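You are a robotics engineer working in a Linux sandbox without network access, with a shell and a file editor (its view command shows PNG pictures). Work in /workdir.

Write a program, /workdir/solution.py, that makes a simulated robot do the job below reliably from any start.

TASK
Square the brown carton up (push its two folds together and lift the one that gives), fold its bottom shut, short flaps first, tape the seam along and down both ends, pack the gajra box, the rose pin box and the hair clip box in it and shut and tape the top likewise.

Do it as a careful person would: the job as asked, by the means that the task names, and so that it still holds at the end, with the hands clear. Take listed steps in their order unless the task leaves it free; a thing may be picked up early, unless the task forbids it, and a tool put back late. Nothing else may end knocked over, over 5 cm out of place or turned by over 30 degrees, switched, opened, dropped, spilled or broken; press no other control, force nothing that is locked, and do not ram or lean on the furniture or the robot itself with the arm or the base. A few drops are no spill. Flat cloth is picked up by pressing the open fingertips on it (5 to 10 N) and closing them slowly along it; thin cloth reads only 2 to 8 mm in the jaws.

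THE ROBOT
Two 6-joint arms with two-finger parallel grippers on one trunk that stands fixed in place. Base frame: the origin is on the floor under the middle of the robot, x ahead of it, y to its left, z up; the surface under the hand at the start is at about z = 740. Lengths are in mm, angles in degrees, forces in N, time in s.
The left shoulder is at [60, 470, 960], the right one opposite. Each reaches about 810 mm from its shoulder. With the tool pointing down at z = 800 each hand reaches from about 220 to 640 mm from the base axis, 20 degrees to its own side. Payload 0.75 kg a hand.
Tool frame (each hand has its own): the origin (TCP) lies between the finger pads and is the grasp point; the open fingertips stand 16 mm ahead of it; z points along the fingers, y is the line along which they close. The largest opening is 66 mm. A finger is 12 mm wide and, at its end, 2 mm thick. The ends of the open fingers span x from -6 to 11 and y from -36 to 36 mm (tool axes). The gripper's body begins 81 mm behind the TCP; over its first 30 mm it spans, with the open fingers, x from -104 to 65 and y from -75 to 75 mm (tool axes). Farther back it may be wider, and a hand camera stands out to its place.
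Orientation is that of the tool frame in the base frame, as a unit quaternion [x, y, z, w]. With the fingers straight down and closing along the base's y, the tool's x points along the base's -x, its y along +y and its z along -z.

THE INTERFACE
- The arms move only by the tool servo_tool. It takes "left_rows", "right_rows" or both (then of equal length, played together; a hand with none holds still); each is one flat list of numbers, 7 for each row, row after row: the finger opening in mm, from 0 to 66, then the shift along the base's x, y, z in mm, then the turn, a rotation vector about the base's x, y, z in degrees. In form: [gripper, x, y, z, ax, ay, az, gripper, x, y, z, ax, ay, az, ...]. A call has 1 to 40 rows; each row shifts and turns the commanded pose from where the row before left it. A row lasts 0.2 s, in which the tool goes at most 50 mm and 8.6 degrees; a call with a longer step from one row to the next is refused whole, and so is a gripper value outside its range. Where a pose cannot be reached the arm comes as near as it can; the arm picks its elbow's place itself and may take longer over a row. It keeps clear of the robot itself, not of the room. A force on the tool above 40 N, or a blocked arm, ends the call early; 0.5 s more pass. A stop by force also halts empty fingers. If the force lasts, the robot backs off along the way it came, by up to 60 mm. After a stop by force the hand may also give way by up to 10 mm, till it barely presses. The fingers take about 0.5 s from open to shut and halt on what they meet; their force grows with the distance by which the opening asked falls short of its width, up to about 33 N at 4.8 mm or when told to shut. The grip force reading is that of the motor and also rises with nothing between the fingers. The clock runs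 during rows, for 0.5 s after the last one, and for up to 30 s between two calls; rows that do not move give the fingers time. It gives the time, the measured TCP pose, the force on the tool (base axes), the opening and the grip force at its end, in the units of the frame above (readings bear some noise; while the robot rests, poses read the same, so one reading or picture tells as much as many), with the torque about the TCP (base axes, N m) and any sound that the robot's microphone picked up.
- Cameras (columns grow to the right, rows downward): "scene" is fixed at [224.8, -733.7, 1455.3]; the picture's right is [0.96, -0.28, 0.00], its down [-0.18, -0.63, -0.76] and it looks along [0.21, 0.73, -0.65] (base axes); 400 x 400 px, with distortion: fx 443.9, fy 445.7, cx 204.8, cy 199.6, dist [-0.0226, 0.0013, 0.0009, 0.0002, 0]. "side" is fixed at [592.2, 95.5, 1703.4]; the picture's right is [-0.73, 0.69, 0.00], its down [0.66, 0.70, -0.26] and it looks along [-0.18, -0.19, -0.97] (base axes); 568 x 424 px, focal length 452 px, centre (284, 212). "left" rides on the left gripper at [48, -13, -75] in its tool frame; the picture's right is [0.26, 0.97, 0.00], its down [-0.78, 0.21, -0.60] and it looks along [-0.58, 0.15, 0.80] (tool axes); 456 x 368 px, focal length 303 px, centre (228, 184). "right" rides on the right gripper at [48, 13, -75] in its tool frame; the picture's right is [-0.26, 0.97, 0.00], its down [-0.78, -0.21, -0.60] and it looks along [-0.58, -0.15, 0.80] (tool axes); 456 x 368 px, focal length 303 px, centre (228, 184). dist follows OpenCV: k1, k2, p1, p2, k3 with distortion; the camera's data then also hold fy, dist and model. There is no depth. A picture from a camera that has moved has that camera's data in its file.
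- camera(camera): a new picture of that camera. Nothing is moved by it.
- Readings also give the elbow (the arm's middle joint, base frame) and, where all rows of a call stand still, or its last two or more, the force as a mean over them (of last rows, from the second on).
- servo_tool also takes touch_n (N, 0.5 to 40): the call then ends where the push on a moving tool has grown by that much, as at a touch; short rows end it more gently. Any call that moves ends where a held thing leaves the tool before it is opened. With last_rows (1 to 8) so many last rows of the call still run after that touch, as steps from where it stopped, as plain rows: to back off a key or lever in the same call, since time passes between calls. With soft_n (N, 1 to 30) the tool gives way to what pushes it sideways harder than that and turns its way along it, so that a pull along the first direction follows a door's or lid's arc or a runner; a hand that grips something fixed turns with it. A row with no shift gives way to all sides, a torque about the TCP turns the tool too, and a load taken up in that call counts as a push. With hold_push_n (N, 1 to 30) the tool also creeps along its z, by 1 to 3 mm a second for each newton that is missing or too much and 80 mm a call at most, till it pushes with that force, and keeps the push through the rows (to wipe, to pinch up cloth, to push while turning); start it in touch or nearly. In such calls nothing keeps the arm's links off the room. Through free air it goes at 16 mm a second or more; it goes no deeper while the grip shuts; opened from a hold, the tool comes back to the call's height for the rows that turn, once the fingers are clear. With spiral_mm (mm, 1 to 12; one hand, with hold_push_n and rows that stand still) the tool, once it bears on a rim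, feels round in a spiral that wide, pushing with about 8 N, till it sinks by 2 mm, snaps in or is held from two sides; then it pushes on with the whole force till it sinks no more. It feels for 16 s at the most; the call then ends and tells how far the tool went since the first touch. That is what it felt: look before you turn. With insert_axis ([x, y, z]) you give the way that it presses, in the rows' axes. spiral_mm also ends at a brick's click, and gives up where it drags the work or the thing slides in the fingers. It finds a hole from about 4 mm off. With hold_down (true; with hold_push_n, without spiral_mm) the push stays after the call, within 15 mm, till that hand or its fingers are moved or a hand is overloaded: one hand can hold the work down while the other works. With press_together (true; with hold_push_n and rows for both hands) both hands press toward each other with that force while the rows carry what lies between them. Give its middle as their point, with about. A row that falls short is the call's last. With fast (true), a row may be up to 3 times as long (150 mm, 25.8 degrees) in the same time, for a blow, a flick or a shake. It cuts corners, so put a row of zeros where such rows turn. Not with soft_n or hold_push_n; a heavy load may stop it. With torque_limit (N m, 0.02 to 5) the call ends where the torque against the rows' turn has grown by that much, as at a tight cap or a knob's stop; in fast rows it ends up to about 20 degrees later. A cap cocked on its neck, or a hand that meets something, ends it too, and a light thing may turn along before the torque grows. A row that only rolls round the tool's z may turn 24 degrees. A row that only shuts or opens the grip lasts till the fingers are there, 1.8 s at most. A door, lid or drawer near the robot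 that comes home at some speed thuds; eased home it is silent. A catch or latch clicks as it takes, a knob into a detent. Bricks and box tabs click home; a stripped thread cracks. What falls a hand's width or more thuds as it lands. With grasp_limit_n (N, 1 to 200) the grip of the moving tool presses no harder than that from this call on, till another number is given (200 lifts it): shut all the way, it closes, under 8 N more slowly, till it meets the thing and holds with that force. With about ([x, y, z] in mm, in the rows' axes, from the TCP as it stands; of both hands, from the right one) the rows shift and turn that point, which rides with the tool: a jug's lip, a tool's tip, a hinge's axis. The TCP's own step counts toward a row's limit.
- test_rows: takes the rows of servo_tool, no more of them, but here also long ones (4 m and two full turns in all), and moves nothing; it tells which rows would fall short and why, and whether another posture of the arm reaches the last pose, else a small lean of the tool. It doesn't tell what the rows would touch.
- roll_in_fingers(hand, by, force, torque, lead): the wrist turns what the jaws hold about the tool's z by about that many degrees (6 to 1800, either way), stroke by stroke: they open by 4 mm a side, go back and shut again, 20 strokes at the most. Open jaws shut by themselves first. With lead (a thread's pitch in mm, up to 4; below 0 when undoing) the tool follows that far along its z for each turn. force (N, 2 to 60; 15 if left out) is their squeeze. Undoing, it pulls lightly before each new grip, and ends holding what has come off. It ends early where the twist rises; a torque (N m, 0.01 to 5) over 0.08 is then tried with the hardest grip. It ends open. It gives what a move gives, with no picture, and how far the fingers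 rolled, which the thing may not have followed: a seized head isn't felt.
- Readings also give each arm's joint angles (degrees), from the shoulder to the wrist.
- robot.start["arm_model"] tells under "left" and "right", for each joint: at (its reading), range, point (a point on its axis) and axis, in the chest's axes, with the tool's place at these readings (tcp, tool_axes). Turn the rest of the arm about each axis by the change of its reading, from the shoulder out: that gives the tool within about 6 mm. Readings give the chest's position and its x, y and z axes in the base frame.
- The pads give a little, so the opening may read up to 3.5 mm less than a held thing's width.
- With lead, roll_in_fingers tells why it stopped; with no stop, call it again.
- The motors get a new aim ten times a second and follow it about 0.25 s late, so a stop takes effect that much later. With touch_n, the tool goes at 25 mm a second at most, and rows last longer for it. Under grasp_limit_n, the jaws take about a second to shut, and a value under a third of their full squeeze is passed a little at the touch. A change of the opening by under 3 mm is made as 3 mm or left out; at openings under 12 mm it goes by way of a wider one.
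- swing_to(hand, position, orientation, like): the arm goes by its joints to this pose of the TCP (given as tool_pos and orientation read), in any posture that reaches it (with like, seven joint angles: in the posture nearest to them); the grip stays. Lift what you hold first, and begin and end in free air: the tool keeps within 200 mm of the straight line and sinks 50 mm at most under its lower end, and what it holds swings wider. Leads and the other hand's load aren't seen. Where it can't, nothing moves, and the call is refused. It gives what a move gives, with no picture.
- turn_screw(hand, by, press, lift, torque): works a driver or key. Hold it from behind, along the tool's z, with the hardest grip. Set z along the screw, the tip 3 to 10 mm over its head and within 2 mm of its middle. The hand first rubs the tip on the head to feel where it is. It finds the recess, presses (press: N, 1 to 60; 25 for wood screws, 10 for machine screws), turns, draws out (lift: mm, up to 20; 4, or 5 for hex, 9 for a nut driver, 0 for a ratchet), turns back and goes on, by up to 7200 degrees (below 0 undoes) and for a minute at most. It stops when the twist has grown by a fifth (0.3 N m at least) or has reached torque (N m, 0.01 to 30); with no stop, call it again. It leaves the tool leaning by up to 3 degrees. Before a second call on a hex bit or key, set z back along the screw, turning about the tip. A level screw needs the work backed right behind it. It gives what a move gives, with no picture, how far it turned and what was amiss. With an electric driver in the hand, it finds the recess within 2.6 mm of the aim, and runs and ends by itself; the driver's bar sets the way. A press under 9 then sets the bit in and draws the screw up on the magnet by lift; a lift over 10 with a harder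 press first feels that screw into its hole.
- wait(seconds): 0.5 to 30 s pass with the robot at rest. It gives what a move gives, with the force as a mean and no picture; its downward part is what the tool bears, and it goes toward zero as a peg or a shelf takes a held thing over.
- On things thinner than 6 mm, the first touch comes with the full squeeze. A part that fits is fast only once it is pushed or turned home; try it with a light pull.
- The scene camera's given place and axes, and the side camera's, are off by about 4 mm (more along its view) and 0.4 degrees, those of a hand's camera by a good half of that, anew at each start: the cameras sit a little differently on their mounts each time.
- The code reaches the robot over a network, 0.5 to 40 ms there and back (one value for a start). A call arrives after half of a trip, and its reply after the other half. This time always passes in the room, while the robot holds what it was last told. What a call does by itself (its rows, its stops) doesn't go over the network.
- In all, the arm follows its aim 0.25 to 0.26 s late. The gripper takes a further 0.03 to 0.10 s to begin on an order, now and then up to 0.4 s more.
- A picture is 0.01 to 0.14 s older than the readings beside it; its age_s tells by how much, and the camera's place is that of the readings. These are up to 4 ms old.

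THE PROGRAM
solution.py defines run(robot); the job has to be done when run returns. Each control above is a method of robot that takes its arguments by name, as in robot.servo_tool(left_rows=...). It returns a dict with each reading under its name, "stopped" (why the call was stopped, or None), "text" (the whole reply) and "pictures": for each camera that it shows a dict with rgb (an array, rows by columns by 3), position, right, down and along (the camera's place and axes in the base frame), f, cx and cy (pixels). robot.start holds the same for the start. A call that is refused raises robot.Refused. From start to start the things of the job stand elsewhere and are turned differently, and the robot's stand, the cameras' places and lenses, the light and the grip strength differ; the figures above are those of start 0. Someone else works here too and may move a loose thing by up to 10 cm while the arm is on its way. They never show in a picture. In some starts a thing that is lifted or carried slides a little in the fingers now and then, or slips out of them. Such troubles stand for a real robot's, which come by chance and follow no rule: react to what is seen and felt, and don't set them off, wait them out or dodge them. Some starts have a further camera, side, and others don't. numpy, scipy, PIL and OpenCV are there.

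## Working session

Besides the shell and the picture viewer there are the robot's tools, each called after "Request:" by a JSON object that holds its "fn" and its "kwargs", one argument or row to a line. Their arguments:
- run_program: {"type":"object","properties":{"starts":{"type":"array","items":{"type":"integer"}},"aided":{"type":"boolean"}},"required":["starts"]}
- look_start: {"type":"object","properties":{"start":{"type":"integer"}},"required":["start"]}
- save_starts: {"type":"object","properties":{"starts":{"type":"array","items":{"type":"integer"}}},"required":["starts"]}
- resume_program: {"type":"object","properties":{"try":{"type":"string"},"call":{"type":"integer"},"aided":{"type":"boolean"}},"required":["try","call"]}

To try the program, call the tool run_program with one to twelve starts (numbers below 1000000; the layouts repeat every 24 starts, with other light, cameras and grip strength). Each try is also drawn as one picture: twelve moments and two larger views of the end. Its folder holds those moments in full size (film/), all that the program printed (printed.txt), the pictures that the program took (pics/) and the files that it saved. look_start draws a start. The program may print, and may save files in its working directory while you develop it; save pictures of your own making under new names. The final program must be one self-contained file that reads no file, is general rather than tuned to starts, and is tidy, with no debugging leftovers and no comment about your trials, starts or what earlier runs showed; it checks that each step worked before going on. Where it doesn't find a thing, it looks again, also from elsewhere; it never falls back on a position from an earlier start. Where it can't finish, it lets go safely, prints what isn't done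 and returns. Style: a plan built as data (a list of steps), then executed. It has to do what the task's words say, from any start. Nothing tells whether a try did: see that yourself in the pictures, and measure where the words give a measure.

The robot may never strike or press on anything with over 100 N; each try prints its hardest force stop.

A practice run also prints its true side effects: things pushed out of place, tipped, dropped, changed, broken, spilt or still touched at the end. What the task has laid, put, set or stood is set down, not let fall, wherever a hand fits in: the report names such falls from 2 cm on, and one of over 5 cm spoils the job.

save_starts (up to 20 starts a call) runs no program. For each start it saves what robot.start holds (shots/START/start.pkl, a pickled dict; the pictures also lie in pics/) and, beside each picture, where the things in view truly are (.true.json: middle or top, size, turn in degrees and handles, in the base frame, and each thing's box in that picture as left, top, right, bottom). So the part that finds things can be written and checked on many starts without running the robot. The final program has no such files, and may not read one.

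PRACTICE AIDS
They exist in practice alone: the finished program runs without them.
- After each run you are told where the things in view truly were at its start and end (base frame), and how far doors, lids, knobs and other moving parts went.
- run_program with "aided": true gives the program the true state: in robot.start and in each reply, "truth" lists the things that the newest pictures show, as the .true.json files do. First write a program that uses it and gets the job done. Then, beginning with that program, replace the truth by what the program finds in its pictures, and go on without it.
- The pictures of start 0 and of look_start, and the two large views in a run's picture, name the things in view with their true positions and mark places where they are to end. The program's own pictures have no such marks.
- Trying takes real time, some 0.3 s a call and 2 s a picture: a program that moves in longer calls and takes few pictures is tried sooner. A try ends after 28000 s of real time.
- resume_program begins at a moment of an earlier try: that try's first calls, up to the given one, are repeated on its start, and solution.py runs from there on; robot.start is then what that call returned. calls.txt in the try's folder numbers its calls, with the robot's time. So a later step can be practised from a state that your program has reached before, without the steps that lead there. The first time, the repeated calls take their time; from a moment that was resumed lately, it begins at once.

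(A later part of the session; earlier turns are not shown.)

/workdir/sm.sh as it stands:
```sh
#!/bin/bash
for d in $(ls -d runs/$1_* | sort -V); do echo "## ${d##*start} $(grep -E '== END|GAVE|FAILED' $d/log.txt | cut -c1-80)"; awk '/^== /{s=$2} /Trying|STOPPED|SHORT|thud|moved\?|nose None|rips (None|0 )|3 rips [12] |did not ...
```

Request:
{"fn": "run_program", "kwargs": {
  "starts": [62,64,69,77,81,83,84,85,86,87,88,89],
  "aided": true
}}

```text
start 62: the program ran to its end; ended at 260 s after 127 calls; force stops 0; side effects: none; picture: runs/129_start62/film.png
truly, at the start (base frame, mm): brown carton middle [397.0, -129.0, 742.0], turned -90.0 degrees; gajra box middle [297.0, 59.0, 758.0], turned 108.0 degrees; brown carton inside top [358.0, -129.0, 813.0], turned -90.0 degrees; rose pin box middle [520.0, 185.0, 755.0], turned 10.0 degrees; hair clip box middle [429.0, 52.0, 757.0], turned -49.0 degrees; brown carton left bottom flap middle [320.0, -99.0, 748.0], turned to 0.0 degrees (shut 90.0, open 0.0); brown carton front bottom flap middle [316.0, -129.0, 742.0], turned to 0.0 degrees (shut 90.0, open 0.0); brown carton back bottom flap middle [315.0, -269.0, 751.0], turned to 0.0 degrees (shut 90.0, open 0.0); brown carton left wall middle [397.0, -99.0, 748.0], turned to 2.0 degrees (shut 90.0, open 0.0); brown carton back wall middle [396.0, -269.0, 751.0], turned to 178.0 degrees (shut 90.0, open 0.0); brown carton right bottom flap middle [319.0, -299.0, 744.0], turned to -0.0 degrees (shut 90.0, open 0.0); brown carton right wall middle [396.0, -300.0, 744.0], turned to 2.0 degrees (shut 90.0, open 0.0); brown carton left top flap middle [475.0, -100.0, 748.0], turned to 0.0 degrees (shut 90.0, open 0.0); brown carton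 front top flap middle [478.0, -130.0, 742.0], turned to 0.0 degrees (shut 90.0, open 0.0); brown carton back top flap middle [478.0, -270.0, 751.0], turned to 0.0 degrees (shut 90.0, open 0.0); brown carton right top flap middle [473.0, -300.0, 744.0], turned to -0.0 degrees (shut 90.0, open 0.0)
truly, at the end (base frame, mm): brown carton middle [389.0, -91.0, 742.0], turned -84.0 degrees; gajra box middle [276.0, 191.0, 758.0], turned -178.0 degrees; brown carton inside top [349.0, -95.0, 813.0], turned -84.0 degrees; rose pin box middle [520.0, 185.0, 755.0], turned 10.0 degrees; hair clip box middle [406.0, 191.0, 757.0], turned 1.0 degrees; brown carton back bottom flap middle [317.0, -193.0, 849.0], turned to -0.0 degrees (shut 90.0, open 0.0); brown carton right bottom flap middle [326.0, -247.0, 794.0], turned to -0.0 degrees (shut 90.0, open 0.0); brown carton back wall middle [398.0, -185.0, 849.0], turned to 132.5 degrees (shut 90.0, open 0.0); brown carton right wall middle [403.0, -239.0, 794.0], turned to 47.5 degrees (shut 90.0, open 0.0); red tape gun middle [416.0, -469.0, 769.0], turned 14.0 degrees; brown carton back top flap middle [479.0, -177.0, 849.0], turned to -0.0 degrees (shut 90.0, open 0.0); brown carton right top flap middle [480.0, -232.0, 794.0], turned to -0.0 degrees (shut 90.0, open 0.0); brown carton front bottom flap middle [308.0, -99.0, 742.0], turned to 0.2 degrees (shut 90.0, open 0.0); brown carton left bottom flap middle [306.0, -45.0, 796.0], turned to 0.4 degrees (shut 90.0, open 0.0); silk kerchief middle [413.0, -691.0, 765.0], its own corners [[305.0, -710.0, 804.0], [325.0, -595.0, 740.0], [553.0, -729.0, 741.0], [463.0, -815.0, 776.0]], 27% lying open; brown carton left wall middle [383.0, -37.0, 797.0], turned to 47.5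 degrees (shut 90.0, open 0.0)
truly, parts that move: brown carton left bottom flap turns from 90 (shut) to 0 (open) degrees: 0 at the start, 0 to 0.4 on the way, 0.4 at the end; brown carton front bottom flap turns from 90 (shut) to 0 (open) degrees: 0 at the start, 0 to 0.2 on the way, 0.2 at the end; brown carton back bottom flap turns from 90 (shut) to 0 (open) degrees: 0 at the start, 0 to 0 on the way, -0 at the end; brown carton left wall turns from 90 (shut) to 0 (open) degrees: 2 at the start, 2 to 98.1 on the way, 47.5 at the end; brown carton back wall turns from 90 (shut) to 0 (open) degrees: 178 at the start, 81.9 to 178 on the way, 132.5 at the end; brown carton right bottom flap turns from 90 (shut) to 0 (open) degrees: -0 at the start, -0 to -0 on the way, -0 at the end; brown carton right wall turns from 90 (shut) to 0 (open) degrees: 2 at the start, 2 to 98.1 on the way, 47.5 at the end; brown carton left top flap turns from 90 (shut) to 0 (open) degrees: 0 at the start, 0 to 0 on the way, -0 at the end

start 64: the program ran to its end; ended at 1935 s after 895 calls; force stops 0; side effects: none; picture: runs/129_start64/film.png
truly, at the start (base frame, mm): brown carton middle [371.0, -51.0, 742.0], turned -93.0 degrees; gajra box middle [387.0, 113.0, 758.0], turned -167.0 degrees; brown carton inside top [332.0, -49.0, 813.0], turned -93.0 degrees; rose pin box middle [387.0, 213.0, 755.0], turned -17.0 degrees; hair clip box middle [512.0, 115.0, 757.0], turned 71.0 degrees; brown carton back wall middle [365.0, -191.0, 751.0], turned to 178.0 degrees (shut 90.0, open 0.0); brown carton back bottom flap middle [284.0, -187.0, 751.0], turned to 0.0 degrees (shut 90.0, open 0.0); brown carton front bottom flap middle [290.0, -47.0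, 742.0], turned to 0.0 degrees (shut 90.0, open 0.0); brown carton left wall middle [373.0, -21.0, 748.0], turned to 2.0 degrees (shut 90.0, open 0.0); brown carton left bottom flap middle [295.0, -17.0, 748.0], turned to 0.0 degrees (shut 90.0, open 0.0); brown carton right bottom flap middle [286.0, -217.0, 744.0], turned to -0.0 degrees (shut 90.0, open 0.0); brown carton right wall middle [363.0, -221.0, 744.0], turned to 2.0 degrees (shut 90.0, open 0.0); brown carton back top flap middle [446.0, -195.0, 751.0], turned to 0.0 degrees (shut 90.0, open 0.0); brown carton front top flap middle [452.0, -55.0, 742.0], turned to 0.0 degrees (shut 90.0, open 0.0); brown carton left top flap middle [450.0, -25.0, 748.0], turned to 0.0 degrees (shut 90.0, open 0.0); brown carton right top flap middle [441.0, -225.0, 744.0], turned to -0.0 degrees (shut 90.0, open 0.0)
truly, at the end (base frame, mm): brown carton middle [359.0, -90.0, 787.0], turned 161.0 degrees; silk kerchief middle [413.0, -641.0, 765.0], its own corners [[305.0, -660.0, 804.0], [325.0, -545.0, 740.0], [553.0, -679.0, 741.0], [463.0, -765.0, 776.0]], 27% lying open; red tape gun middle [425.0, -402.0, 769.0], turned 18.0 degrees; brown carton back top flap middle [391.0, 13.0, 833.0], turned to 90.3 degrees (shut 90.0, open 0.0)
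truly, parts that move: brown carton back wall turns from 90 (shut) to 0 (open) degrees: 178 at the start, 45 to 178 on the way, 91.3 at the end; brown carton back bottom flap turns from 90 (shut) to 0 (open) degrees: 0 at the start, -0.4 to 90.4 on the way, 90 at the end; brown carton front bottom flap turns from 90 (shut) to 0 (open) degrees: 0 at the start, 0 to 90.4 on the way, 90 at the end; brown carton left wall turns from 90 (shut) to 0 (open) degrees: 2 at the start, 2 to 135 on the way, 88.7 at the end; brown carton left bottom flap turns from 90 (shut) to 0 (open) degrees: 0 at the start, -0.5 to 137.7 on the way, 89.7 at the end; brown carton right bottom flap turns from 90 (shut) to 0 (open) degrees: -0 at the start, -0 to 135.2 on the way, 89.8 at the end; brown carton right wall turns from 90 (shut) to 0 (open) degrees: 2 at the start, 2 to 135 on the way, 88.7 at the end; brown carton back top flap turns from 90 (shut) to 0 (open) degrees: 0 at the start, -111.2 to 90.4 on the way, 90.3 at the end

start 69: the program ran to its end; ended at 2111 s after 1000 calls; force stops 0; side effects: none; picture: runs/129_start69/film.png
truly, at the start (base frame, mm): gajra box middle [314.0, 191.0, 758.0], turned 104.0 degrees; brown carton inside top [394.0, -38.0, 813.0], turned -90.0 degrees; rose pin box middle [456.0, 182.0, 755.0], turned -82.0 degrees; hair clip box middle [554.0, 157.0, 757.0], turned -74.0 degrees; brown carton left bottom flap middle [357.0, -8.0, 748.0], turned to 0.0 degrees (shut 90.0, open 0.0); brown carton front bottom flap middle [353.0, -38.0, 742.0], turned to 0.0 degrees (shut 90.0, open 0.0); brown carton left wall middle [434.0, -9.0, 748.0], turned to 2.0 degrees (shut 90.0, open 0.0); brown carton back bottom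 flap middle [352.0, -178.0, 751.0], turned to 0.0 degrees (shut 90.0, open 0.0); brown carton back wall middle [433.0, -179.0, 751.0], turned to 178.0 degrees (shut 90.0, open 0.0); brown carton right bottom flap middle [355.0, -208.0, 744.0], turned to -0.0 degrees (shut 90.0, open 0.0); brown carton left top flap middle [511.0, -9.0, 748.0], turned to 0.0 degrees (shut 90.0, open 0.0); brown carton right wall middle [433.0, -209.0, 744.0], turned to 2.0 degrees (shut 90.0, open 0.0); brown carton front top flap middle [515.0, -39.0, 742.0], turned to 0.0 degrees (shut 90.0, open 0.0); brown carton back top flap middle [514.0, -179.0, 751.0], turned to 0.0 degrees (shut 90.0, open 0.0); brown carton right top flap middle [510.0, -209.0, 744.0], turned to -0.0 degrees (shut 90.0, open 0.0); carton leaflet middle [711.0, -65.0, 873.0], turned -90.0 degrees
truly, at the end (base frame, mm): brown carton middle [371.0, -86.0, 787.0], turned 163.0 degrees; red tape gun middle [521.0, -448.0, 769.0], turned -11.0 degrees; brown carton front top flap middle [382.0, -52.0, 833.0], turned to 90.2 degrees (shut 90.0, open 0.0); silk kerchief middle [463.0, -641.0, 765.0], its own corners [[355.0, -660.0, 804.0], [375.0, -545.0, 740.0], [603.0, -679.0, 741.0], [513.0, -765.0, 776.0]], 27% lying open; brown carton back top flap middle [400.0, 18.0, 833.0], turned to 90.3 degrees (shut 90.0, open 0.0); brown carton back wall middle [411.0, 52.0, 787.0], turned to 90.9 degrees (shut 90.0, open 0.0); brown carton right top flap middle [328.0, 2.0, 829.0], turned to 90.0 degrees (shut 90.0, open 0.0); brown carton left top flap middle [454.0, -36.0, 829.0], turned to 90.0 degrees (shut 90.0, open 0.0)
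truly, parts that move: brown carton left bottom flap turns from 90 (shut) to 0 (open) degrees: 0 at the start, 0 to 132 on the way, 89.7 at the end; brown carton front bottom flap turns from 90 (shut) to 0 (open) degrees: 0 at the start, 0 to 90.4 on the way, 90 at the end; brown carton left wall turns from 90 (shut) to 0 (open) degrees: 2 at the start, 2 to 135 on the way, 89.1 at the end; brown carton back bottom flap turns from 90 (shut) to 0 (open) degrees: 0 at the start, -0.3 to 90.4 on the way, 90 at the end; brown carton back wall turns from 90 (shut) to 0 (open) degrees: 178 at the start, 45 to 178 on the way, 90.9 at the end; brown carton right bottom flap turns from 90 (shut) to 0 (open) degrees: -0 at the start, -0 to 132.5 on the way, 89.7 at the end; brown carton left top flap turns from 90 (shut) to 0 (open) degrees: 0 at the start, 0 to 129.4 on the way, 90 at the end; brown carton right wall turns from 90 (shut) to 0 (open) degrees: 2 at the start, 2 to 135 on the way, 89.1 at the end

start 77: the program ran to its end; ended at 1552 s after 673 calls; force stops 0; side effects: none; picture: runs/129_start77/film.png
truly, at the start (base frame, mm): brown carton middle [443.0, -216.0, 742.0], turned -90.0 degrees; gajra box middle [353.0, 4.0, 758.0], turned -86.0 degrees; brown carton inside top [403.0, -216.0, 813.0], turned -90.0 degrees; rose pin box middle [453.0, 4.0, 755.0], turned -95.0 degrees; hair clip box middle [595.0, -95.0, 757.0], turned 84.0 degrees; brown carton back bottom flap middle [362.0, -356.0, 751.0], turned to 0.0 degrees (shut 90.0, open 0.0); brown carton back wall middle [443.0, -356.0, 751.0], turned to 178.0 degrees (shut 90.0, open 0.0); brown carton back top flap middle [524.0, -356.0, 751.0], turned to 0.0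 degrees (shut 90.0, open 0.0); brown carton front bottom flap middle [362.0, -216.0, 742.0], turned to 0.0 degrees (shut 90.0, open 0.0); red tape gun middle [462.0, -587.0, 769.0], turned 2.0 degrees; brown carton left bottom flap middle [366.0, -186.0, 748.0], turned to 0.0 degrees (shut 90.0, open 0.0); brown carton left wall middle [443.0, -186.0, 748.0], turned to 2.0 degrees (shut 90.0, open 0.0); brown carton front top flap middle [524.0, -216.0, 742.0], turned to 0.0 degrees (shut 90.0, open 0.0); brown carton left top flap middle [520.0, -186.0, 748.0], turned to 0.0 degrees (shut 90.0, open 0.0); carton leaflet middle [742.0, -286.0, 873.0], turned -90.0 degrees
truly, at the end (base frame, mm): brown carton middle [357.0, -124.0, 787.0], turned 161.0 degrees; red tape gun middle [486.0, -588.0, 769.0], turned 0.0 degrees; silk kerchief middle [463.0, -791.0, 765.0], its own corners [[355.0, -810.0, 804.0], [375.0, -695.0, 740.0], [603.0, -829.0, 741.0], [513.0, -915.0, 776.0]], 27% lying open
truly, parts that move: brown carton back bottom flap turns from 90 (shut) to 0 (open) degrees: 0 at the start, -2 to 90.4 on the way, 90 at the end; brown carton back wall turns from 90 (shut) to 0 (open) degrees: 178 at the start, 45 to 178 on the way, 90.9 at the end; brown carton back top flap turns from 90 (shut) to 0 (open) degrees: 0 at the start, -115.1 to 90.4 on the way, 90.3 at the end; brown carton front bottom flap turns from 90 (shut) to 0 (open) degrees: 0 at the start, 0 to 90.4 on the way, 90 at the end; brown carton left bottom flap turns from 90 (shut) to 0 (open) degrees: 0 at the start, -0.3 to 134.3 on the way, 89.7 at the end; brown carton left wall turns from 90 (shut) to 0 (open) degrees: 2 at the start, 2 to 135 on the way, 89.1 at the end; brown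 carton front top flap turns from 90 (shut) to 0 (open) degrees: 0 at the start, -1.7 to 90.3 on the way, 90.3 at the end; brown carton left top flap turns from 90 (shut) to 0 (open) degrees: 0 at the start, -0.1 to 129.4 on the way, 90 at the end

start 81: the program ran to its end; ended at 1360 s after 612 calls; force stops 0; side effects: none; picture: runs/129_start81/film.png
truly, at the start (base frame, mm): brown carton middle [424.0, -131.0, 742.0], turned -102.0 degrees; gajra box middle [383.0, 162.0, 758.0], turned -173.0 degrees; brown carton inside top [386.0, -122.0, 813.0], turned -102.0 degrees; rose pin box middle [500.0, 33.0, 755.0], turned -174.0 degrees; hair clip box middle [626.0, 151.0, 757.0], turned -68.0 degrees; brown carton back wall middle [394.0, -268.0, 751.0], turned to 178.0 degrees (shut 90.0, open 0.0); brown carton back bottom flap middle [315.0, -250.0, 751.0], turned to 0.0 degrees (shut 90.0, open 0.0); brown carton front bottom flap middle [345.0, -113.0, 742.0], turned to 0.0 degrees (shut 90.0, open 0.0); brown carton left bottom flap middle [355.0, -85.0, 748.0], turned to 0.0 degrees (shut 90.0, open 0.0); brown carton left wall middle [431.0, -101.0, 748.0], turned to 2.0 degrees (shut 90.0, open 0.0); brown carton right bottom flap middle [312.0, -280.0, 744.0], turned to -0.0 degrees (shut 90.0, open 0.0); brown carton right wall middle [388.0, -297.0, 744.0], turned to 2.0 degrees (shut 90.0, open 0.0); brown carton back top flap middle [474.0, -285.0, 751.0], turned to 0.0 degrees (shut 90.0, open 0.0); brown carton front top flap middle [504.0, -148.0, 742.0], turned to 0.0 degrees (shut 90.0, open 0.0); brown carton left top flap middle [506.0, -118.0, 748.0], turned to 0.0 degrees (shut 90.0, open 0.0); brown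 carton right top flap middle [463.0, -314.0, 744.0], turned to -0.0 degrees (shut 90.0, open 0.0)
truly, at the end (base frame, mm): brown carton middle [346.0, -90.0, 787.0], turned 161.0 degrees; red tape gun middle [452.0, -455.0, 769.0], turned -3.0 degrees; brown carton front top flap middle [358.0, -57.0, 833.0], turned to 90.2 degrees (shut 90.0, open 0.0); brown carton left top flap middle [432.0, -44.0, 829.0], turned to 90.0 degrees (shut 90.0, open 0.0); brown carton right top flap middle [307.0, 0.0, 829.0], turned to 90.0 degrees (shut 90.0, open 0.0); brown carton back top flap middle [381.0, 12.0, 833.0], turned to 90.3 degrees (shut 90.0, open 0.0)
truly, parts that move: brown carton back wall turns from 90 (shut) to 0 (open) degrees: 178 at the start, 45 to 178 on the way, 90.3 at the end; brown carton back bottom flap turns from 90 (shut) to 0 (open) degrees: 0 at the start, -1.3 to 90.4 on the way, 90 at the end; brown carton front bottom flap turns from 90 (shut) to 0 (open) degrees: 0 at the start, 0 to 90.4 on the way, 90 at the end; brown carton left bottom flap turns from 90 (shut) to 0 (open) degrees: 0 at the start, 0 to 132.3 on the way, 89.7 at the end; brown carton left wall turns from 90 (shut) to 0 (open) degrees: 2 at the start, 2 to 135 on the way, 89.7 at the end; brown carton right bottom flap turns from 90 (shut) to 0 (open) degrees: -0 at the start, -0 to 135.2 on the way, 89.7 at the end; brown carton right wall turns from 90 (shut) to 0 (open) degrees: 2 at the start, 2 to 135 on the way, 89.7 at the end; brown carton back top flap turns from 90 (shut) to 0 (open) degrees: 0 at the start, -114.3 to 90.4 on the way, 90.3 at the end

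start 83: the program ran to its end; ended at 1608 s after 710 calls; force stops 0; side effects: none; picture: runs/129_start83/film.png
truly, at the start (base frame, mm): gajra box middle [345.0, 148.0, 758.0], turned -106.0 degrees; brown carton inside top [424.0, -106.0, 813.0], turned -111.0 degrees; rose pin box middle [517.0, 125.0, 755.0], turned -121.0 degrees; hair clip box middle [658.0, 160.0, 757.0], turned 8.0 degrees; brown carton back bottom flap middle [336.0, -222.0, 751.0], turned to 0.0 degrees (shut 90.0, open 0.0); brown carton right bottom flap middle [329.0, -252.0, 744.0], turned to -0.0 degrees (shut 90.0, open 0.0); brown carton back wall middle [412.0, -251.0, 751.0], turned to 178.0 degrees (shut 90.0, open 0.0); brown carton front bottom flap middle [385.0, -91.0, 742.0], turned to 0.0 degrees (shut 90.0, open 0.0); brown carton left bottom flap middle [399.0, -64.0, 748.0], turned to 0.0 degrees (shut 90.0, open 0.0); brown carton right wall middle [401.0, -279.0, 744.0], turned to 2.0 degrees (shut 90.0, open 0.0); brown carton left wall middle [472.0, -92.0, 748.0], turned to 2.0 degrees (shut 90.0, open 0.0); brown carton back top flap middle [488.0, -279.0, 751.0], turned to 0.0 degrees (shut 90.0, open 0.0); brown carton right top flap middle [474.0, -306.0, 744.0], turned to -0.0 degrees (shut 90.0, open 0.0); brown carton front top flap middle [537.0, -149.0, 742.0], turned to 0.0 degrees (shut 90.0, open 0.0); brown carton left top flap middle [544.0, -119.0, 748.0], turned to 0.0 degrees (shut 90.0, open 0.0)
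truly, at the end (base frame, mm): brown carton middle [359.0, -89.0, 787.0], turned 161.0 degrees; silk kerchief middle [463.0, -691.0, 765.0], its own corners [[355.0, -710.0, 804.0], [375.0, -595.0, 740.0], [603.0, -729.0, 741.0], [513.0, -815.0, 776.0]], 27% lying open; brown carton back top flap middle [392.0, 14.0, 833.0], turned to 90.3 degrees (shut 90.0, open 0.0); brown carton back wall middle [403.0, 48.0, 787.0], turned to 90.9 degrees (shut 90.0, open 0.0); brown carton right top flap middle [319.0, 1.0, 829.0], turned to 90.0 degrees (shut 90.0, open 0.0)
truly, parts that move: brown carton back bottom flap turns from 90 (shut) to 0 (open) degrees: 0 at the start, -0.6 to 90.4 on the way, 90 at the end; brown carton right bottom flap turns from 90 (shut) to 0 (open) degrees: -0 at the start, -0 to 135 on the way, 89.7 at the end; brown carton back wall turns from 90 (shut) to 0 (open) degrees: 178 at the start, 45 to 178 on the way, 90.9 at the end; brown carton front bottom flap turns from 90 (shut) to 0 (open) degrees: 0 at the start, -0.3 to 90.4 on the way, 90 at the end; brown carton left bottom flap turns from 90 (shut) to 0 (open) degrees: 0 at the start, 0 to 134.7 on the way, 89.7 at the end; brown carton right wall turns from 90 (shut) to 0 (open) degrees: 2 at the start, 2 to 135 on the way, 89.1 at the end; brown carton left wall turns from 90 (shut) to 0 (open) degrees: 2 at the start, 2 to 135 on the way, 89.1 at the end; brown carton back top flap turns from 90 (shut) to 0 (open) degrees: 0 at the start, -116 to 90.3 on the way, 90.3 at the end

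start 84: the program ran to its end; ended at 1472 s after 642 calls; force stops 0; side effects: none; picture: runs/129_start84/film.png
truly, at the start (base frame, mm): brown carton middle [443.0, -66.0, 742.0], turned -90.0 degrees; gajra box middle [363.0, 180.0, 758.0], turned 73.0 degrees; brown carton inside top [403.0, -66.0, 813.0], turned -90.0 degrees; rose pin box middle [469.0, 170.0, 755.0], turned 72.0 degrees; hair clip box middle [594.0, 182.0, 757.0], turned -57.0 degrees; brown carton left bottom flap middle [366.0, -36.0, 748.0], turned to 0.0 degrees (shut 90.0, open 0.0); brown carton front bottom flap middle [362.0, -66.0, 742.0], turned to 0.0 degrees (shut 90.0, open 0.0); brown carton back bottom flap middle [362.0, -206.0, 751.0], turned to 0.0 degrees (shut 90.0, open 0.0); brown carton left wall middle [443.0, -36.0, 748.0], turned to 2.0 degrees (shut 90.0, open 0.0); brown carton back wall middle [443.0, -206.0, 751.0], turned to 178.0 degrees (shut 90.0, open 0.0); brown carton right bottom flap middle [366.0, -236.0, 744.0], turned to -0.0 degrees (shut 90.0, open 0.0); brown carton right wall middle [443.0, -236.0, 744.0], turned to 2.0 degrees (shut 90.0, open 0.0); brown carton left top flap middle [520.0, -36.0, 748.0], turned to 0.0 degrees (shut 90.0, open 0.0); brown carton front top flap middle [524.0, -66.0, 742.0], turned to 0.0 degrees (shut 90.0, open 0.0); brown carton back top flap middle [524.0, -206.0, 751.0], turned to 0.0 degrees (shut 90.0, open 0.0); brown carton right top flap middle [521.0, -236.0, 744.0], turned to -0.0 degrees (shut 90.0, open 0.0)
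truly, at the end (base frame, mm): brown carton middle [351.0, -79.0, 787.0], turned 161.0 degrees; silk kerchief middle [463.0, -641.0, 765.0], its own corners [[355.0, -660.0, 804.0], [375.0, -545.0, 740.0], [603.0, -679.0, 741.0], [513.0, -765.0, 776.0]], 27% lying open; red tape gun middle [468.0, -447.0, 769.0], turned -11.0 degrees; brown carton back top flap middle [385.0, 23.0, 833.0], turned to 90.3 degrees (shut 90.0, open 0.0); brown carton right top flap middle [311.0, 11.0, 829.0], turned to 90.0 degrees (shut 90.0, open 0.0); brown carton back wall middle [396.0, 57.0, 787.0], turned to 90.7 degrees (shut 90.0, open 0.0)
truly, parts that move: brown carton left bottom flap turns from 90 (shut) to 0 (open) degrees: 0 at the start, 0 to 137.3 on the way, 89.7 at the end; brown carton front bottom flap turns from 90 (shut) to 0 (open) degrees: 0 at the start, 0 to 90.4 on the way, 90 at the end; brown carton back bottom flap turns from 90 (shut) to 0 (open) degrees: 0 at the start, -0.2 to 90.4 on the way, 90 at the end; brown carton left wall turns from 90 (shut) to 0 (open) degrees: 2 at the start, 2 to 135 on the way, 89.3 at the end; brown carton back wall turns from 90 (shut) to 0 (open) degrees: 178 at the start, 45 to 178 on the way, 90.7 at the end; brown carton right bottom flap turns from 90 (shut) to 0 (open) degrees: -0 at the start, -0 to 140 on the way, 89.7 at the end; brown carton right wall turns from 90 (shut) to 0 (open) degrees: 2 at the start, 2 to 135 on the way, 89.3 at the end; brown carton left top flap turns from 90 (shut) to 0 (open) degrees: 0 at the start, 0 to 129.4 on the way, 90 at the end

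start 85: the program ran to its end; ended at 1383 s after 597 calls; force stops 0; side effects: none; picture: runs/129_start85/film.png
truly, at the start (base frame, mm): gajra box middle [318.0, 163.0, 758.0], turned -110.0 degrees; brown carton inside top [434.0, -18.0, 813.0], turned -97.0 degrees; rose pin box middle [441.0, 185.0, 755.0], turned 96.0 degrees; hair clip box middle [594.0, 191.0, 757.0], turned 50.0 degrees; brown carton back bottom flap middle [376.0, -152.0, 751.0], turned to 0.0 degrees (shut 90.0, open 0.0); brown carton right bottom flap middle [376.0, -182.0, 744.0], turned to -0.0 degrees (shut 90.0, open 0.0); brown carton front bottom flap middle [392.0, -13.0, 742.0], turned to 0.0 degrees (shut 90.0, open 0.0); brown carton back wall middle [457.0, -161.0, 751.0], turned to 178.0 degrees (shut 90.0, open 0.0); brown carton left bottom flap middle [400.0, 17.0, 748.0], turned to 0.0 degrees (shut 90.0, open 0.0); brown carton right wall middle [453.0, -191.0, 744.0], turned to 2.0 degrees (shut 90.0, open 0.0); brown carton left wall middle [477.0, 8.0, 748.0], turned to 2.0 degrees (shut 90.0, open 0.0); brown carton back top flap middle [538.0, -171.0, 751.0], turned to 0.0 degrees (shut 90.0, open 0.0); brown carton right top flap middle [530.0, -200.0, 744.0], turned to -0.0 degrees (shut 90.0, open 0.0); brown carton front top flap middle [554.0, -32.0, 742.0], turned to 0.0 degrees (shut 90.0, open 0.0); brown carton left top flap middle [554.0, -1.0, 748.0], turned to 0.0 degrees (shut 90.0, open 0.0); red tape gun middle [456.0, -414.0, 769.0], turned -8.0 degrees
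truly, at the end (base frame, mm): brown carton middle [353.0, -88.0, 787.0], turned 160.0 degrees; silk kerchief middle [463.0, -641.0, 765.0], its own corners [[355.0, -660.0, 804.0], [375.0, -545.0, 740.0], [603.0, -679.0, 741.0], [513.0, -765.0, 776.0]], 27% lying open; red tape gun middle [464.0, -418.0, 769.0], turned -9.0 degrees; brown carton back top flap middle [390.0, 13.0, 833.0], turned to 90.3 degrees (shut 90.0, open 0.0); brown carton right top flap middle [316.0, 3.0, 829.0], turned to 90.0 degrees (shut 90.0, open 0.0); brown carton back wall middle [403.0, 47.0, 787.0], turned to 90.3 degrees (shut 90.0, open 0.0)
truly, parts that move: brown carton back bottom flap turns from 90 (shut) to 0 (open) degrees: 0 at the start, -1.8 to 90.4 on the way, 90 at the end; brown carton right bottom flap turns from 90 (shut) to 0 (open) degrees: -0 at the start, -0 to 135.1 on the way, 89.7 at the end; brown carton front bottom flap turns from 90 (shut) to 0 (open) degrees: 0 at the start, -0.3 to 90.4 on the way, 90 at the end; brown carton back wall turns from 90 (shut) to 0 (open) degrees: 178 at the start, 45 to 178 on the way, 90.3 at the end; brown carton left bottom flap turns from 90 (shut) to 0 (open) degrees: 0 at the start, 0 to 135.6 on the way, 89.7 at the end; brown carton right wall turns from 90 (shut) to 0 (open) degrees: 2 at the start, 2 to 135 on the way, 89.7 at the end; brown carton left wall turns from 90 (shut) to 0 (open) degrees: 2 at the start, 2 to 135 on the way, 89.7 at the end; brown carton back top flap turns from 90 (shut) to 0 (open) degrees: 0 at the start, -113.9 to 90.4 on the way, 90.3 at the end

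start 86: the program ran to its end; ended at 469 s after 225 calls; force stops 0; side effects: none; picture: runs/129_start86/film.png
truly, at the start (base frame, mm): brown carton middle [397.0, -129.0, 742.0], turned -90.0 degrees; gajra box middle [297.0, 59.0, 758.0], turned 108.0 degrees; brown carton inside top [358.0, -129.0, 813.0], turned -90.0 degrees; rose pin box middle [520.0, 185.0, 755.0], turned 10.0 degrees; hair clip box middle [429.0, 52.0, 757.0], turned -49.0 degrees; brown carton back wall middle [396.0, -269.0, 751.0], turned to 178.0 degrees (shut 90.0, open 0.0); brown carton back bottom flap middle [315.0, -269.0, 751.0], turned to 0.0 degrees (shut 90.0, open 0.0); brown carton front bottom flap middle [316.0, -129.0, 742.0], turned to 0.0 degrees (shut 90.0, open 0.0); brown carton back top flap middle [478.0, -270.0, 751.0], turned to 0.0 degrees (shut 90.0, open 0.0); brown carton left wall middle [397.0, -99.0, 748.0], turned to 2.0 degrees (shut 90.0, open 0.0); brown carton left bottom flap middle [320.0, -99.0, 748.0], turned to 0.0 degrees (shut 90.0, open 0.0); brown carton front top flap middle [478.0, -130.0, 742.0], turned to 0.0 degrees (shut 90.0, open 0.0); brown carton left top flap middle [475.0, -100.0, 748.0], turned to 0.0 degrees (shut 90.0, open 0.0); carton leaflet middle [630.0, -96.0, 873.0], turned -85.0 degrees; red tape gun middle [416.0, -469.0, 769.0], turned 14.0 degrees
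truly, at the end (base frame, mm): brown carton middle [388.0, -95.0, 742.0], turned -85.0 degrees; gajra box middle [292.0, 186.0, 758.0], turned -179.0 degrees; brown carton inside top [348.0, -99.0, 813.0], turned -85.0 degrees; rose pin box middle [520.0, 185.0, 755.0], turned 10.0 degrees; hair clip box middle [628.0, 188.0, 757.0], turned 0.0 degrees; silk kerchief middle [413.0, -691.0, 765.0], its own corners [[305.0, -710.0, 804.0], [325.0, -595.0, 740.0], [553.0, -729.0, 741.0], [463.0, -815.0, 776.0]], 27% lying open; red tape gun middle [416.0, -469.0, 769.0], turned 14.0 degrees
truly, parts that move: brown carton back wall turns from 90 (shut) to 0 (open) degrees: 178 at the start, 82.2 to 178 on the way, 132.6 at the end; brown carton back bottom flap turns from 90 (shut) to 0 (open) degrees: 0 at the start, 0 to 0 on the way, 0 at the end; brown carton front bottom flap turns from 90 (shut) to 0 (open) degrees: 0 at the start, 0 to 0.4 on the way, 0.4 at the end; brown carton back top flap turns from 90 (shut) to 0 (open) degrees: 0 at the start, 0 to 0 on the way, 0 at the end; brown carton left wall turns from 90 (shut) to 0 (open) degrees: 2 at the start, 2 to 97.8 on the way, 47.4 at the end; brown carton left bottom flap turns from 90 (shut) to 0 (open) degrees: 0 at the start, 0 to 0.4 on the way, 0.4 at the end; brown carton front top flap turns from 90 (shut) to 0 (open) degrees: 0 at the start, 0 to 0.3 on the way, 0.3 at the end; brown carton left top flap turns from 90 (shut) to 0 (open) degrees: 0 at the start, 0 to 0 on the way, 0 at the end

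start 87: the program ran to its end; ended at 1801 s after 827 calls; force stops 0; side effects: none; picture: runs/129_start87/film.png
truly, at the start (base frame, mm): brown carton middle [416.0, -93.0, 742.0], turned -71.0 degrees; gajra box middle [318.0, 163.0, 758.0], turned -73.0 degrees; brown carton inside top [379.0, -106.0, 813.0], turned -71.0 degrees; rose pin box middle [449.0, 147.0, 755.0], turned 49.0 degrees; hair clip box middle [685.0, 144.0, 757.0], turned 45.0 degrees; brown carton back bottom flap middle [384.0, -252.0, 751.0], turned to 0.0 degrees (shut 90.0, open 0.0); brown carton front bottom flap middle [339.0, -119.0, 742.0], turned to 0.0 degrees (shut 90.0, open 0.0); brown carton back wall middle [461.0, -226.0, 751.0], turned to 178.0 degrees (shut 90.0, open 0.0); brown carton left bottom flap middle [333.0, -90.0, 748.0], turned to 0.0 degrees (shut 90.0, open 0.0); brown carton right bottom flap middle [397.0, -279.0, 744.0], turned to -0.0 degrees (shut 90.0, open 0.0); brown carton left wall middle [407.0, -65.0, 748.0], turned to 2.0 degrees (shut 90.0, open 0.0); brown carton back top flap middle [538.0, -200.0, 751.0], turned to 0.0 degrees (shut 90.0, open 0.0); brown carton front top flap middle [493.0, -67.0, 742.0], turned to 0.0 degrees (shut 90.0, open 0.0); brown carton left top flap middle [480.0, -40.0, 748.0], turned to 0.0 degrees (shut 90.0, open 0.0); brown carton right top flap middle [544.0, -230.0, 744.0], turned to -0.0 degrees (shut 90.0, open 0.0); red tape gun middle [440.0, -410.0, 769.0], turned 3.0 degrees
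truly, at the end (base frame, mm): brown carton middle [353.0, -95.0, 787.0], turned 160.0 degrees; red tape gun middle [453.0, -421.0, 769.0], turned -6.0 degrees; brown carton front top flap middle [365.0, -61.0, 833.0], turned to 90.3 degrees (shut 90.0, open 0.0); silk kerchief middle [463.0, -641.0, 765.0], its own corners [[355.0, -660.0, 804.0], [375.0, -545.0, 740.0], [603.0, -679.0, 741.0], [513.0, -765.0, 776.0]], 27% lying open; brown carton left top flap middle [439.0, -49.0, 829.0], turned to 90.0 degrees (shut 90.0, open 0.0)
truly, parts that move: brown carton back bottom flap turns from 90 (shut) to 0 (open) degrees: 0 at the start, -1.2 to 90.4 on the way, 90 at the end; brown carton front bottom flap turns from 90 (shut) to 0 (open) degrees: 0 at the start, -0.3 to 90.4 on the way, 90 at the end; brown carton back wall turns from 90 (shut) to 0 (open) degrees: 178 at the start, 45 to 178 on the way, 90.2 at the end; brown carton left bottom flap turns from 90 (shut) to 0 (open) degrees: 0 at the start, -0.1 to 135.7 on the way, 89.7 at the end; brown carton right bottom flap turns from 90 (shut) to 0 (open) degrees: -0 at the start, -0.1 to 136.5 on the way, 89.7 at the end; brown carton left wall turns from 90 (shut) to 0 (open) degrees: 2 at the start, 2 to 135 on the way, 89.8 at the end; brown carton back top flap turns from 90 (shut) to 0 (open) degrees: 0 at the start, -114 to 90.3 on the way, 90.3 at the end; brown carton front top flap turns from 90 (shut) to 0 (open) degrees: 0 at the start, -0.9 to 90.4 on the way, 90.3 at the end

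start 88: the program ran to its end; ended at 1617 s after 714 calls; force stops 0; side effects: none; picture: runs/129_start88/film.png
truly, at the start (base frame, mm): brown carton middle [371.0, -51.0, 742.0], turned -93.0 degrees; gajra box middle [387.0, 113.0, 758.0], turned -167.0 degrees; brown carton inside top [332.0, -49.0, 813.0], turned -93.0 degrees; rose pin box middle [387.0, 213.0, 755.0], turned -17.0 degrees; hair clip box middle [512.0, 115.0, 757.0], turned 71.0 degrees; brown carton back bottom flap middle [284.0, -187.0, 751.0], turned to 0.0 degrees (shut 90.0, open 0.0); brown carton back wall middle [365.0, -191.0, 751.0], turned to 178.0 degrees (shut 90.0, open 0.0); brown carton right bottom flap middle [286.0, -217.0, 744.0], turned to -0.0 degrees (shut 90.0, open 0.0); brown carton right wall middle [363.0, -221.0, 744.0], turned to 2.0 degrees (shut 90.0, open 0.0); brown carton front bottom flap middle [290.0, -47.0, 742.0], turned to 0.0 degrees (shut 90.0, open 0.0); brown carton left bottom flap middle [295.0, -17.0, 748.0], turned to 0.0 degrees (shut 90.0, open 0.0); brown carton back top flap middle [446.0, -195.0, 751.0], turned to 0.0 degrees (shut 90.0, open 0.0); brown carton left wall middle [373.0, -21.0, 748.0], turned to 2.0 degrees (shut 90.0, open 0.0); brown carton right top flap middle [441.0, -225.0, 744.0], turned to -0.0 degrees (shut 90.0, open 0.0); brown carton left top flap middle [450.0, -25.0, 748.0], turned to 0.0 degrees (shut 90.0, open 0.0); brown carton front top flap middle [452.0, -55.0, 742.0], turned to 0.0 degrees (shut 90.0, open 0.0)
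truly, at the end (base frame, mm): brown carton middle [358.0, -86.0, 787.0], turned 160.0 degrees; silk kerchief middle [413.0, -641.0, 765.0], its own corners [[305.0, -660.0, 804.0], [325.0, -545.0, 740.0], [553.0, -679.0, 741.0], [463.0, -765.0, 776.0]], 27% lying open; red tape gun middle [425.0, -409.0, 769.0], turned 18.0 degrees; brown carton back top flap middle [392.0, 16.0, 833.0], turned to 90.3 degrees (shut 90.0, open 0.0); brown carton right top flap middle [319.0, 4.0, 829.0], turned to 90.0 degrees (shut 90.0, open 0.0); brown carton back wall middle [404.0, 50.0, 787.0], turned to 90.8 degrees (shut 90.0, open 0.0)
truly, parts that move: brown carton back bottom flap turns from 90 (shut) to 0 (open) degrees: 0 at the start, -1.8 to 90.3 on the way, 90 at the end; brown carton back wall turns from 90 (shut) to 0 (open) degrees: 178 at the start, 45 to 178 on the way, 90.8 at the end; brown carton right bottom flap turns from 90 (shut) to 0 (open) degrees: -0 at the start, -0 to 136.3 on the way, 89.7 at the end; brown carton right wall turns from 90 (shut) to 0 (open) degrees: 2 at the start, 2 to 135 on the way, 89.2 at the end; brown carton front bottom flap turns from 90 (shut) to 0 (open) degrees: 0 at the start, -0.2 to 90.4 on the way, 90 at the end; brown carton left bottom flap turns from 90 (shut) to 0 (open) degrees: 0 at the start, -0.2 to 135.9 on the way, 89.7 at the end; brown carton back top flap turns from 90 (shut) to 0 (open) degrees: 0 at the start, -114.9 to 90.3 on the way, 90.3 at the end; brown carton left wall turns from 90 (shut) to 0 (open) degrees: 2 at the start, 2 to 135 on the way, 89.2 at the end

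start 89: the program ran to its end; ended at 1463 s after 641 calls; force stops 0; side effects: none; picture: runs/129_start89/film.png
truly, at the start (base frame, mm): brown carton middle [424.0, -127.0, 742.0], turned -61.0 degrees; gajra box middle [380.0, 127.0, 758.0], turned 101.0 degrees; brown carton inside top [389.0, -146.0, 813.0], turned -61.0 degrees; rose pin box middle [528.0, 96.0, 755.0], turned -76.0 degrees; hair clip box middle [674.0, 127.0, 757.0], turned -154.0 degrees; brown carton left bottom flap middle [341.0, -138.0, 748.0], turned to 0.0 degrees (shut 90.0, open 0.0); brown carton front bottom flap middle [353.0, -166.0, 742.0], turned to 0.0 degrees (shut 90.0, open 0.0); brown carton back bottom flap middle [421.0, -288.0, 751.0], turned to 0.0 degrees (shut 90.0, open 0.0); brown carton left wall middle [409.0, -100.0, 748.0], turned to 2.0 degrees (shut 90.0, open 0.0); brown carton back wall middle [492.0, -249.0, 751.0], turned to 178.0 degrees (shut 90.0, open 0.0); brown carton left top flap middle [477.0, -63.0, 748.0], turned to 0.0 degrees (shut 90.0, open 0.0); brown carton front top flap middle [495.0, -87.0, 742.0], turned to 0.0 degrees (shut 90.0, open 0.0); brown carton back top flap middle [563.0, -209.0, 751.0], turned to 0.0 degrees (shut 90.0, open 0.0); red tape gun middle [483.0, -486.0, 769.0], turned 8.0 degrees
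truly, at the end (base frame, mm): brown carton middle [388.0, -83.0, 787.0], turned 157.0 degrees; red tape gun middle [501.0, -486.0, 769.0], turned 8.0 degrees; silk kerchief middle [513.0, -691.0, 765.0], its own corners [[405.0, -710.0, 804.0], [425.0, -595.0, 740.0], [653.0, -729.0, 741.0], [563.0, -815.0, 776.0]], 27% lying open
truly, parts that move: brown carton left bottom flap turns from 90 (shut) to 0 (open) degrees: 0 at the start, -0.3 to 133.7 on the way, 89.7 at the end; brown carton front bottom flap turns from 90 (shut) to 0 (open) degrees: 0 at the start, -1.4 to 90.4 on the way, 90 at the end; brown carton back bottom flap turns from 90 (shut) to 0 (open) degrees: 0 at the start, -1.4 to 90.4 on the way, 90 at the end; brown carton left wall turns from 90 (shut) to 0 (open) degrees: 2 at the start, 2 to 135 on the way, 89.8 at the end; brown carton back wall turns from 90 (shut) to 0 (open) degrees: 178 at the start, 45 to 178 on the way, 90.2 at the end; brown carton left top flap turns from 90 (shut) to 0 (open) degrees: 0 at the start, 0 to 123.8 on the way, 90 at the end; brown carton front top flap turns from 90 (shut) to 0 (open) degrees: 0 at the start, -0.1 to 90.3 on the way, 90.2 at the end; brown carton back top flap turns from 90 (shut) to 0 (open) degrees: 0 at the start, -112.9 to 90.3 on the way, 90.3 at the end
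```

```bash
cd /workdir; ./sm.sh 129 14; tail -5 runs/129_start62/log.txt | cut -c1-300; grep -v "^ *box" runs/129_start86/log.txt | tail -22 | cut -c1-200
```

```text
## 62 !! FAILED RuntimeError("the right hand cannot get at the carton's open end") ['r
6: Trying to square the carton up: the right hand cannot get at the carton's open end.
6: Trying to square the carton up: the right hand cannot get at the carton's open end.
6: Trying to square the carton up: the right hand cannot get at the carton's open end.
## 64 == END [1935|895] T 383,-20,162 sh91 f90,90,90,90
14: roll_wall -1 3 rips 0 g23
14: roll_wall -1 3 rips 1 RS g22
14: roll_wall -1 3 rips 0 g23
14: roll_wall -1 3 rips 0 g23
14: Trying to shut and tape the bottom: the tape does not stick to the wall.
32: roll_wall -1 3 rips 1 RS g22
32: roll_top -66 -88 -28 rips 0 g22
32: roll_wall 1 3 rips 2 RR g21
32: roll_top 66 88 22 rips 0 g20
32: roll_top 66 88 10 rips 0 S g20
32: Trying to shut and tape the top: the gun has caught on the carton.
32: roll_wall 1 3 rips None SR g22
32: roll_top 66 88 -3 rips 2 RR g22
## 69 == END [2111|1000] T 391,-17,164 sh91 f90,90,90,90
14: roll_wall 1 3 rips 2 RR g26
14: roll_top 66 88 -8 rips 0 g22
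14: roll_top 66 88 -20 rips 0 g22
14: roll_wall 1 3 rips 2 RR g26
14: roll_top 66 88 -8 rips 0 g22
14: roll_top 66 88 -20 rips 0 g22
14: roll_top 66 88 32 rips 0 g22
14: Trying to shut and tape the bottom: the tape does not stick to the seam.
14: roll_wall 1 3 rips None S g22
15: HEARD thud
15: STOPPED stopped (right hand): the held thing left the tool
15: Trying to shut and tape the bottom: stopped (right hand): the held thing left the tool.
25: STOPPED stopped in row 6 (right hand): the held thing left the tool
25: Trying to pack the rose pin box: stopped in row 6 (right hand): the held thing left the tool.
## 77 == END [1552|673] T 382,-54,162 sh91 f90,90,90,90
32: roll_wall -1 3 rips 0 g23
32: roll_top -66 -88 -8 rips 0 g22
32: roll_top -66 -88 -20 rips 0 g22
## 81 == END [1360|612] T 372,-21,162 sh90 f90,90,90,90
33: HEARD thud
33: STOPPED stopped (right hand): the held thing left the tool
33: Trying to shut and tape the top: stopped (right hand): the held thing left the tool.
## 83 == END [1608|710] T 381,-20,162 sh91 f90,90,90,90
5: Trying to square the carton up: the carton did not open.
14: roll_wall 1 3 rips 2 RR g26
14: roll_wall 1 3 rips 0 g26
14: roll_top 66 88 -8 rips 0 g22
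14: roll_top 66 88 -20 rips 0 g22
33: HEARD thud
33: STOPPED stopped in row 11 (right hand): the held thing left the tool
33: Trying to shut and tape the top: stopped in row 11 (right hand): the held thing left the tool.
## 84 == END [1472|642] T 374,-11,162 sh91 f90,90,90,90
14: roll_wall 1 3 rips 2 RR g23
## 85 == END [1383|597] T 378,-20,161 sh90 f90,90,90,90
## 86 !! FAILED RuntimeError("the right hand cannot get at the carton's open end") ['r
3: Trying to square the carton up: there is no room for the boxes.
6: Trying to square the carton up: the right hand cannot get at the carton's open end.
6: Trying to square the carton up: the right hand cannot get at the carton's open end.
6: Trying to square the carton up: the right hand cannot get at the carton's open end.
## 87 == END [1801|827] T 379,-25,162 sh90 f90,90,90,90
13: HEARD thud
13: STOPPED stopped (right hand): the held thing left the tool
13: Trying to shut and tape the bottom: stopped (right hand): the held thing left the tool.
14: roll_wall -1 3 rips None RR g22
14: roll_wall -1 3 rips 2 RRS g23
14: roll_wall 1 3 rips 1 R g25
14: roll_top 66 88 -14 rips 0 g22
14: roll_top 66 88 -28 rips 0 g22
14: roll_wall 1 3 rips 1 R g25
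14: roll_top 66 88 -8 rips 0 g22
14: roll_top 66 88 -22 rips 0 g22
14: roll_wall 1 3 rips 1 R g25
31: HEARD thud
31: STOPPED stopped (right hand): the held thing left the tool
## 88 == END [1617|714] T 381,-18,162 sh91 f90,90,90,90
32: Trying to shut and tape the top: the gun has caught on the carton.
32: roll_wall 1 3 rips 2 RR g24
32: roll_wall 1 3 rips None RS g22
## 89 == END [1463|641] T 418,-15,158 sh90 f90,90,90,90
14: roll_wall 1 3 rips 0 g24
!! TROUBLE ['stand_up:1506', 'pick:1113']
   [259|125] T 394,-138,-85 sh48
!! FAILED RuntimeError("the right hand cannot get at the carton's open end") ['run:2404', 'execute:2215', 'f:2397']
[259|127] T 394,-138,-85 sh48
real 224s
   [455|205] T 393,-140,-85 sh47
Trying to square the carton up: the right hand cannot get at the carton's open end.
== 2 find_stance  [462|209] T 393,-140,-85 sh47
== 3 clear_table  [462|211] T 393,-140,-85 sh47
== 4 slide_flat  [462|211] T 393,-140,-85 sh47
  carton 389,-147,-85 sh51 err -4,-7,-0 T 393,-140,-85 sh47
== 5 squeeze_open  [462|213] T 393,-140,-85 sh47
== 6 stand_up  [462|213] T 393,-140,-85 sh47
!! TROUBLE ['stand_up:1506', 'pick:1113']
   [462|214] T 393,-140,-85 sh47
Trying to square the carton up: the right hand cannot get at the carton's open end.
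== 2 find_stance  [468|218] T 393,-140,-85 sh47
== 3 clear_table  [468|220] T 393,-140,-85 sh47
== 4 slide_flat  [468|220] T 393,-140,-85 sh47
  carton 389,-147,-85 sh51 err -4,-7,-0 T 393,-140,-85 sh47
== 5 squeeze_open  [468|222] T 393,-140,-85 sh47
== 6 stand_up  [468|222] T 393,-140,-85 sh47
!! TROUBLE ['stand_up:1506', 'pick:1113']
   [468|223] T 393,-140,-85 sh47
!! FAILED RuntimeError("the right hand cannot get at the carton's open end") ['run:2404', 'execute:2215', 'f:2397']
[468|225] T 393,-140,-85 sh47
real 378s
```

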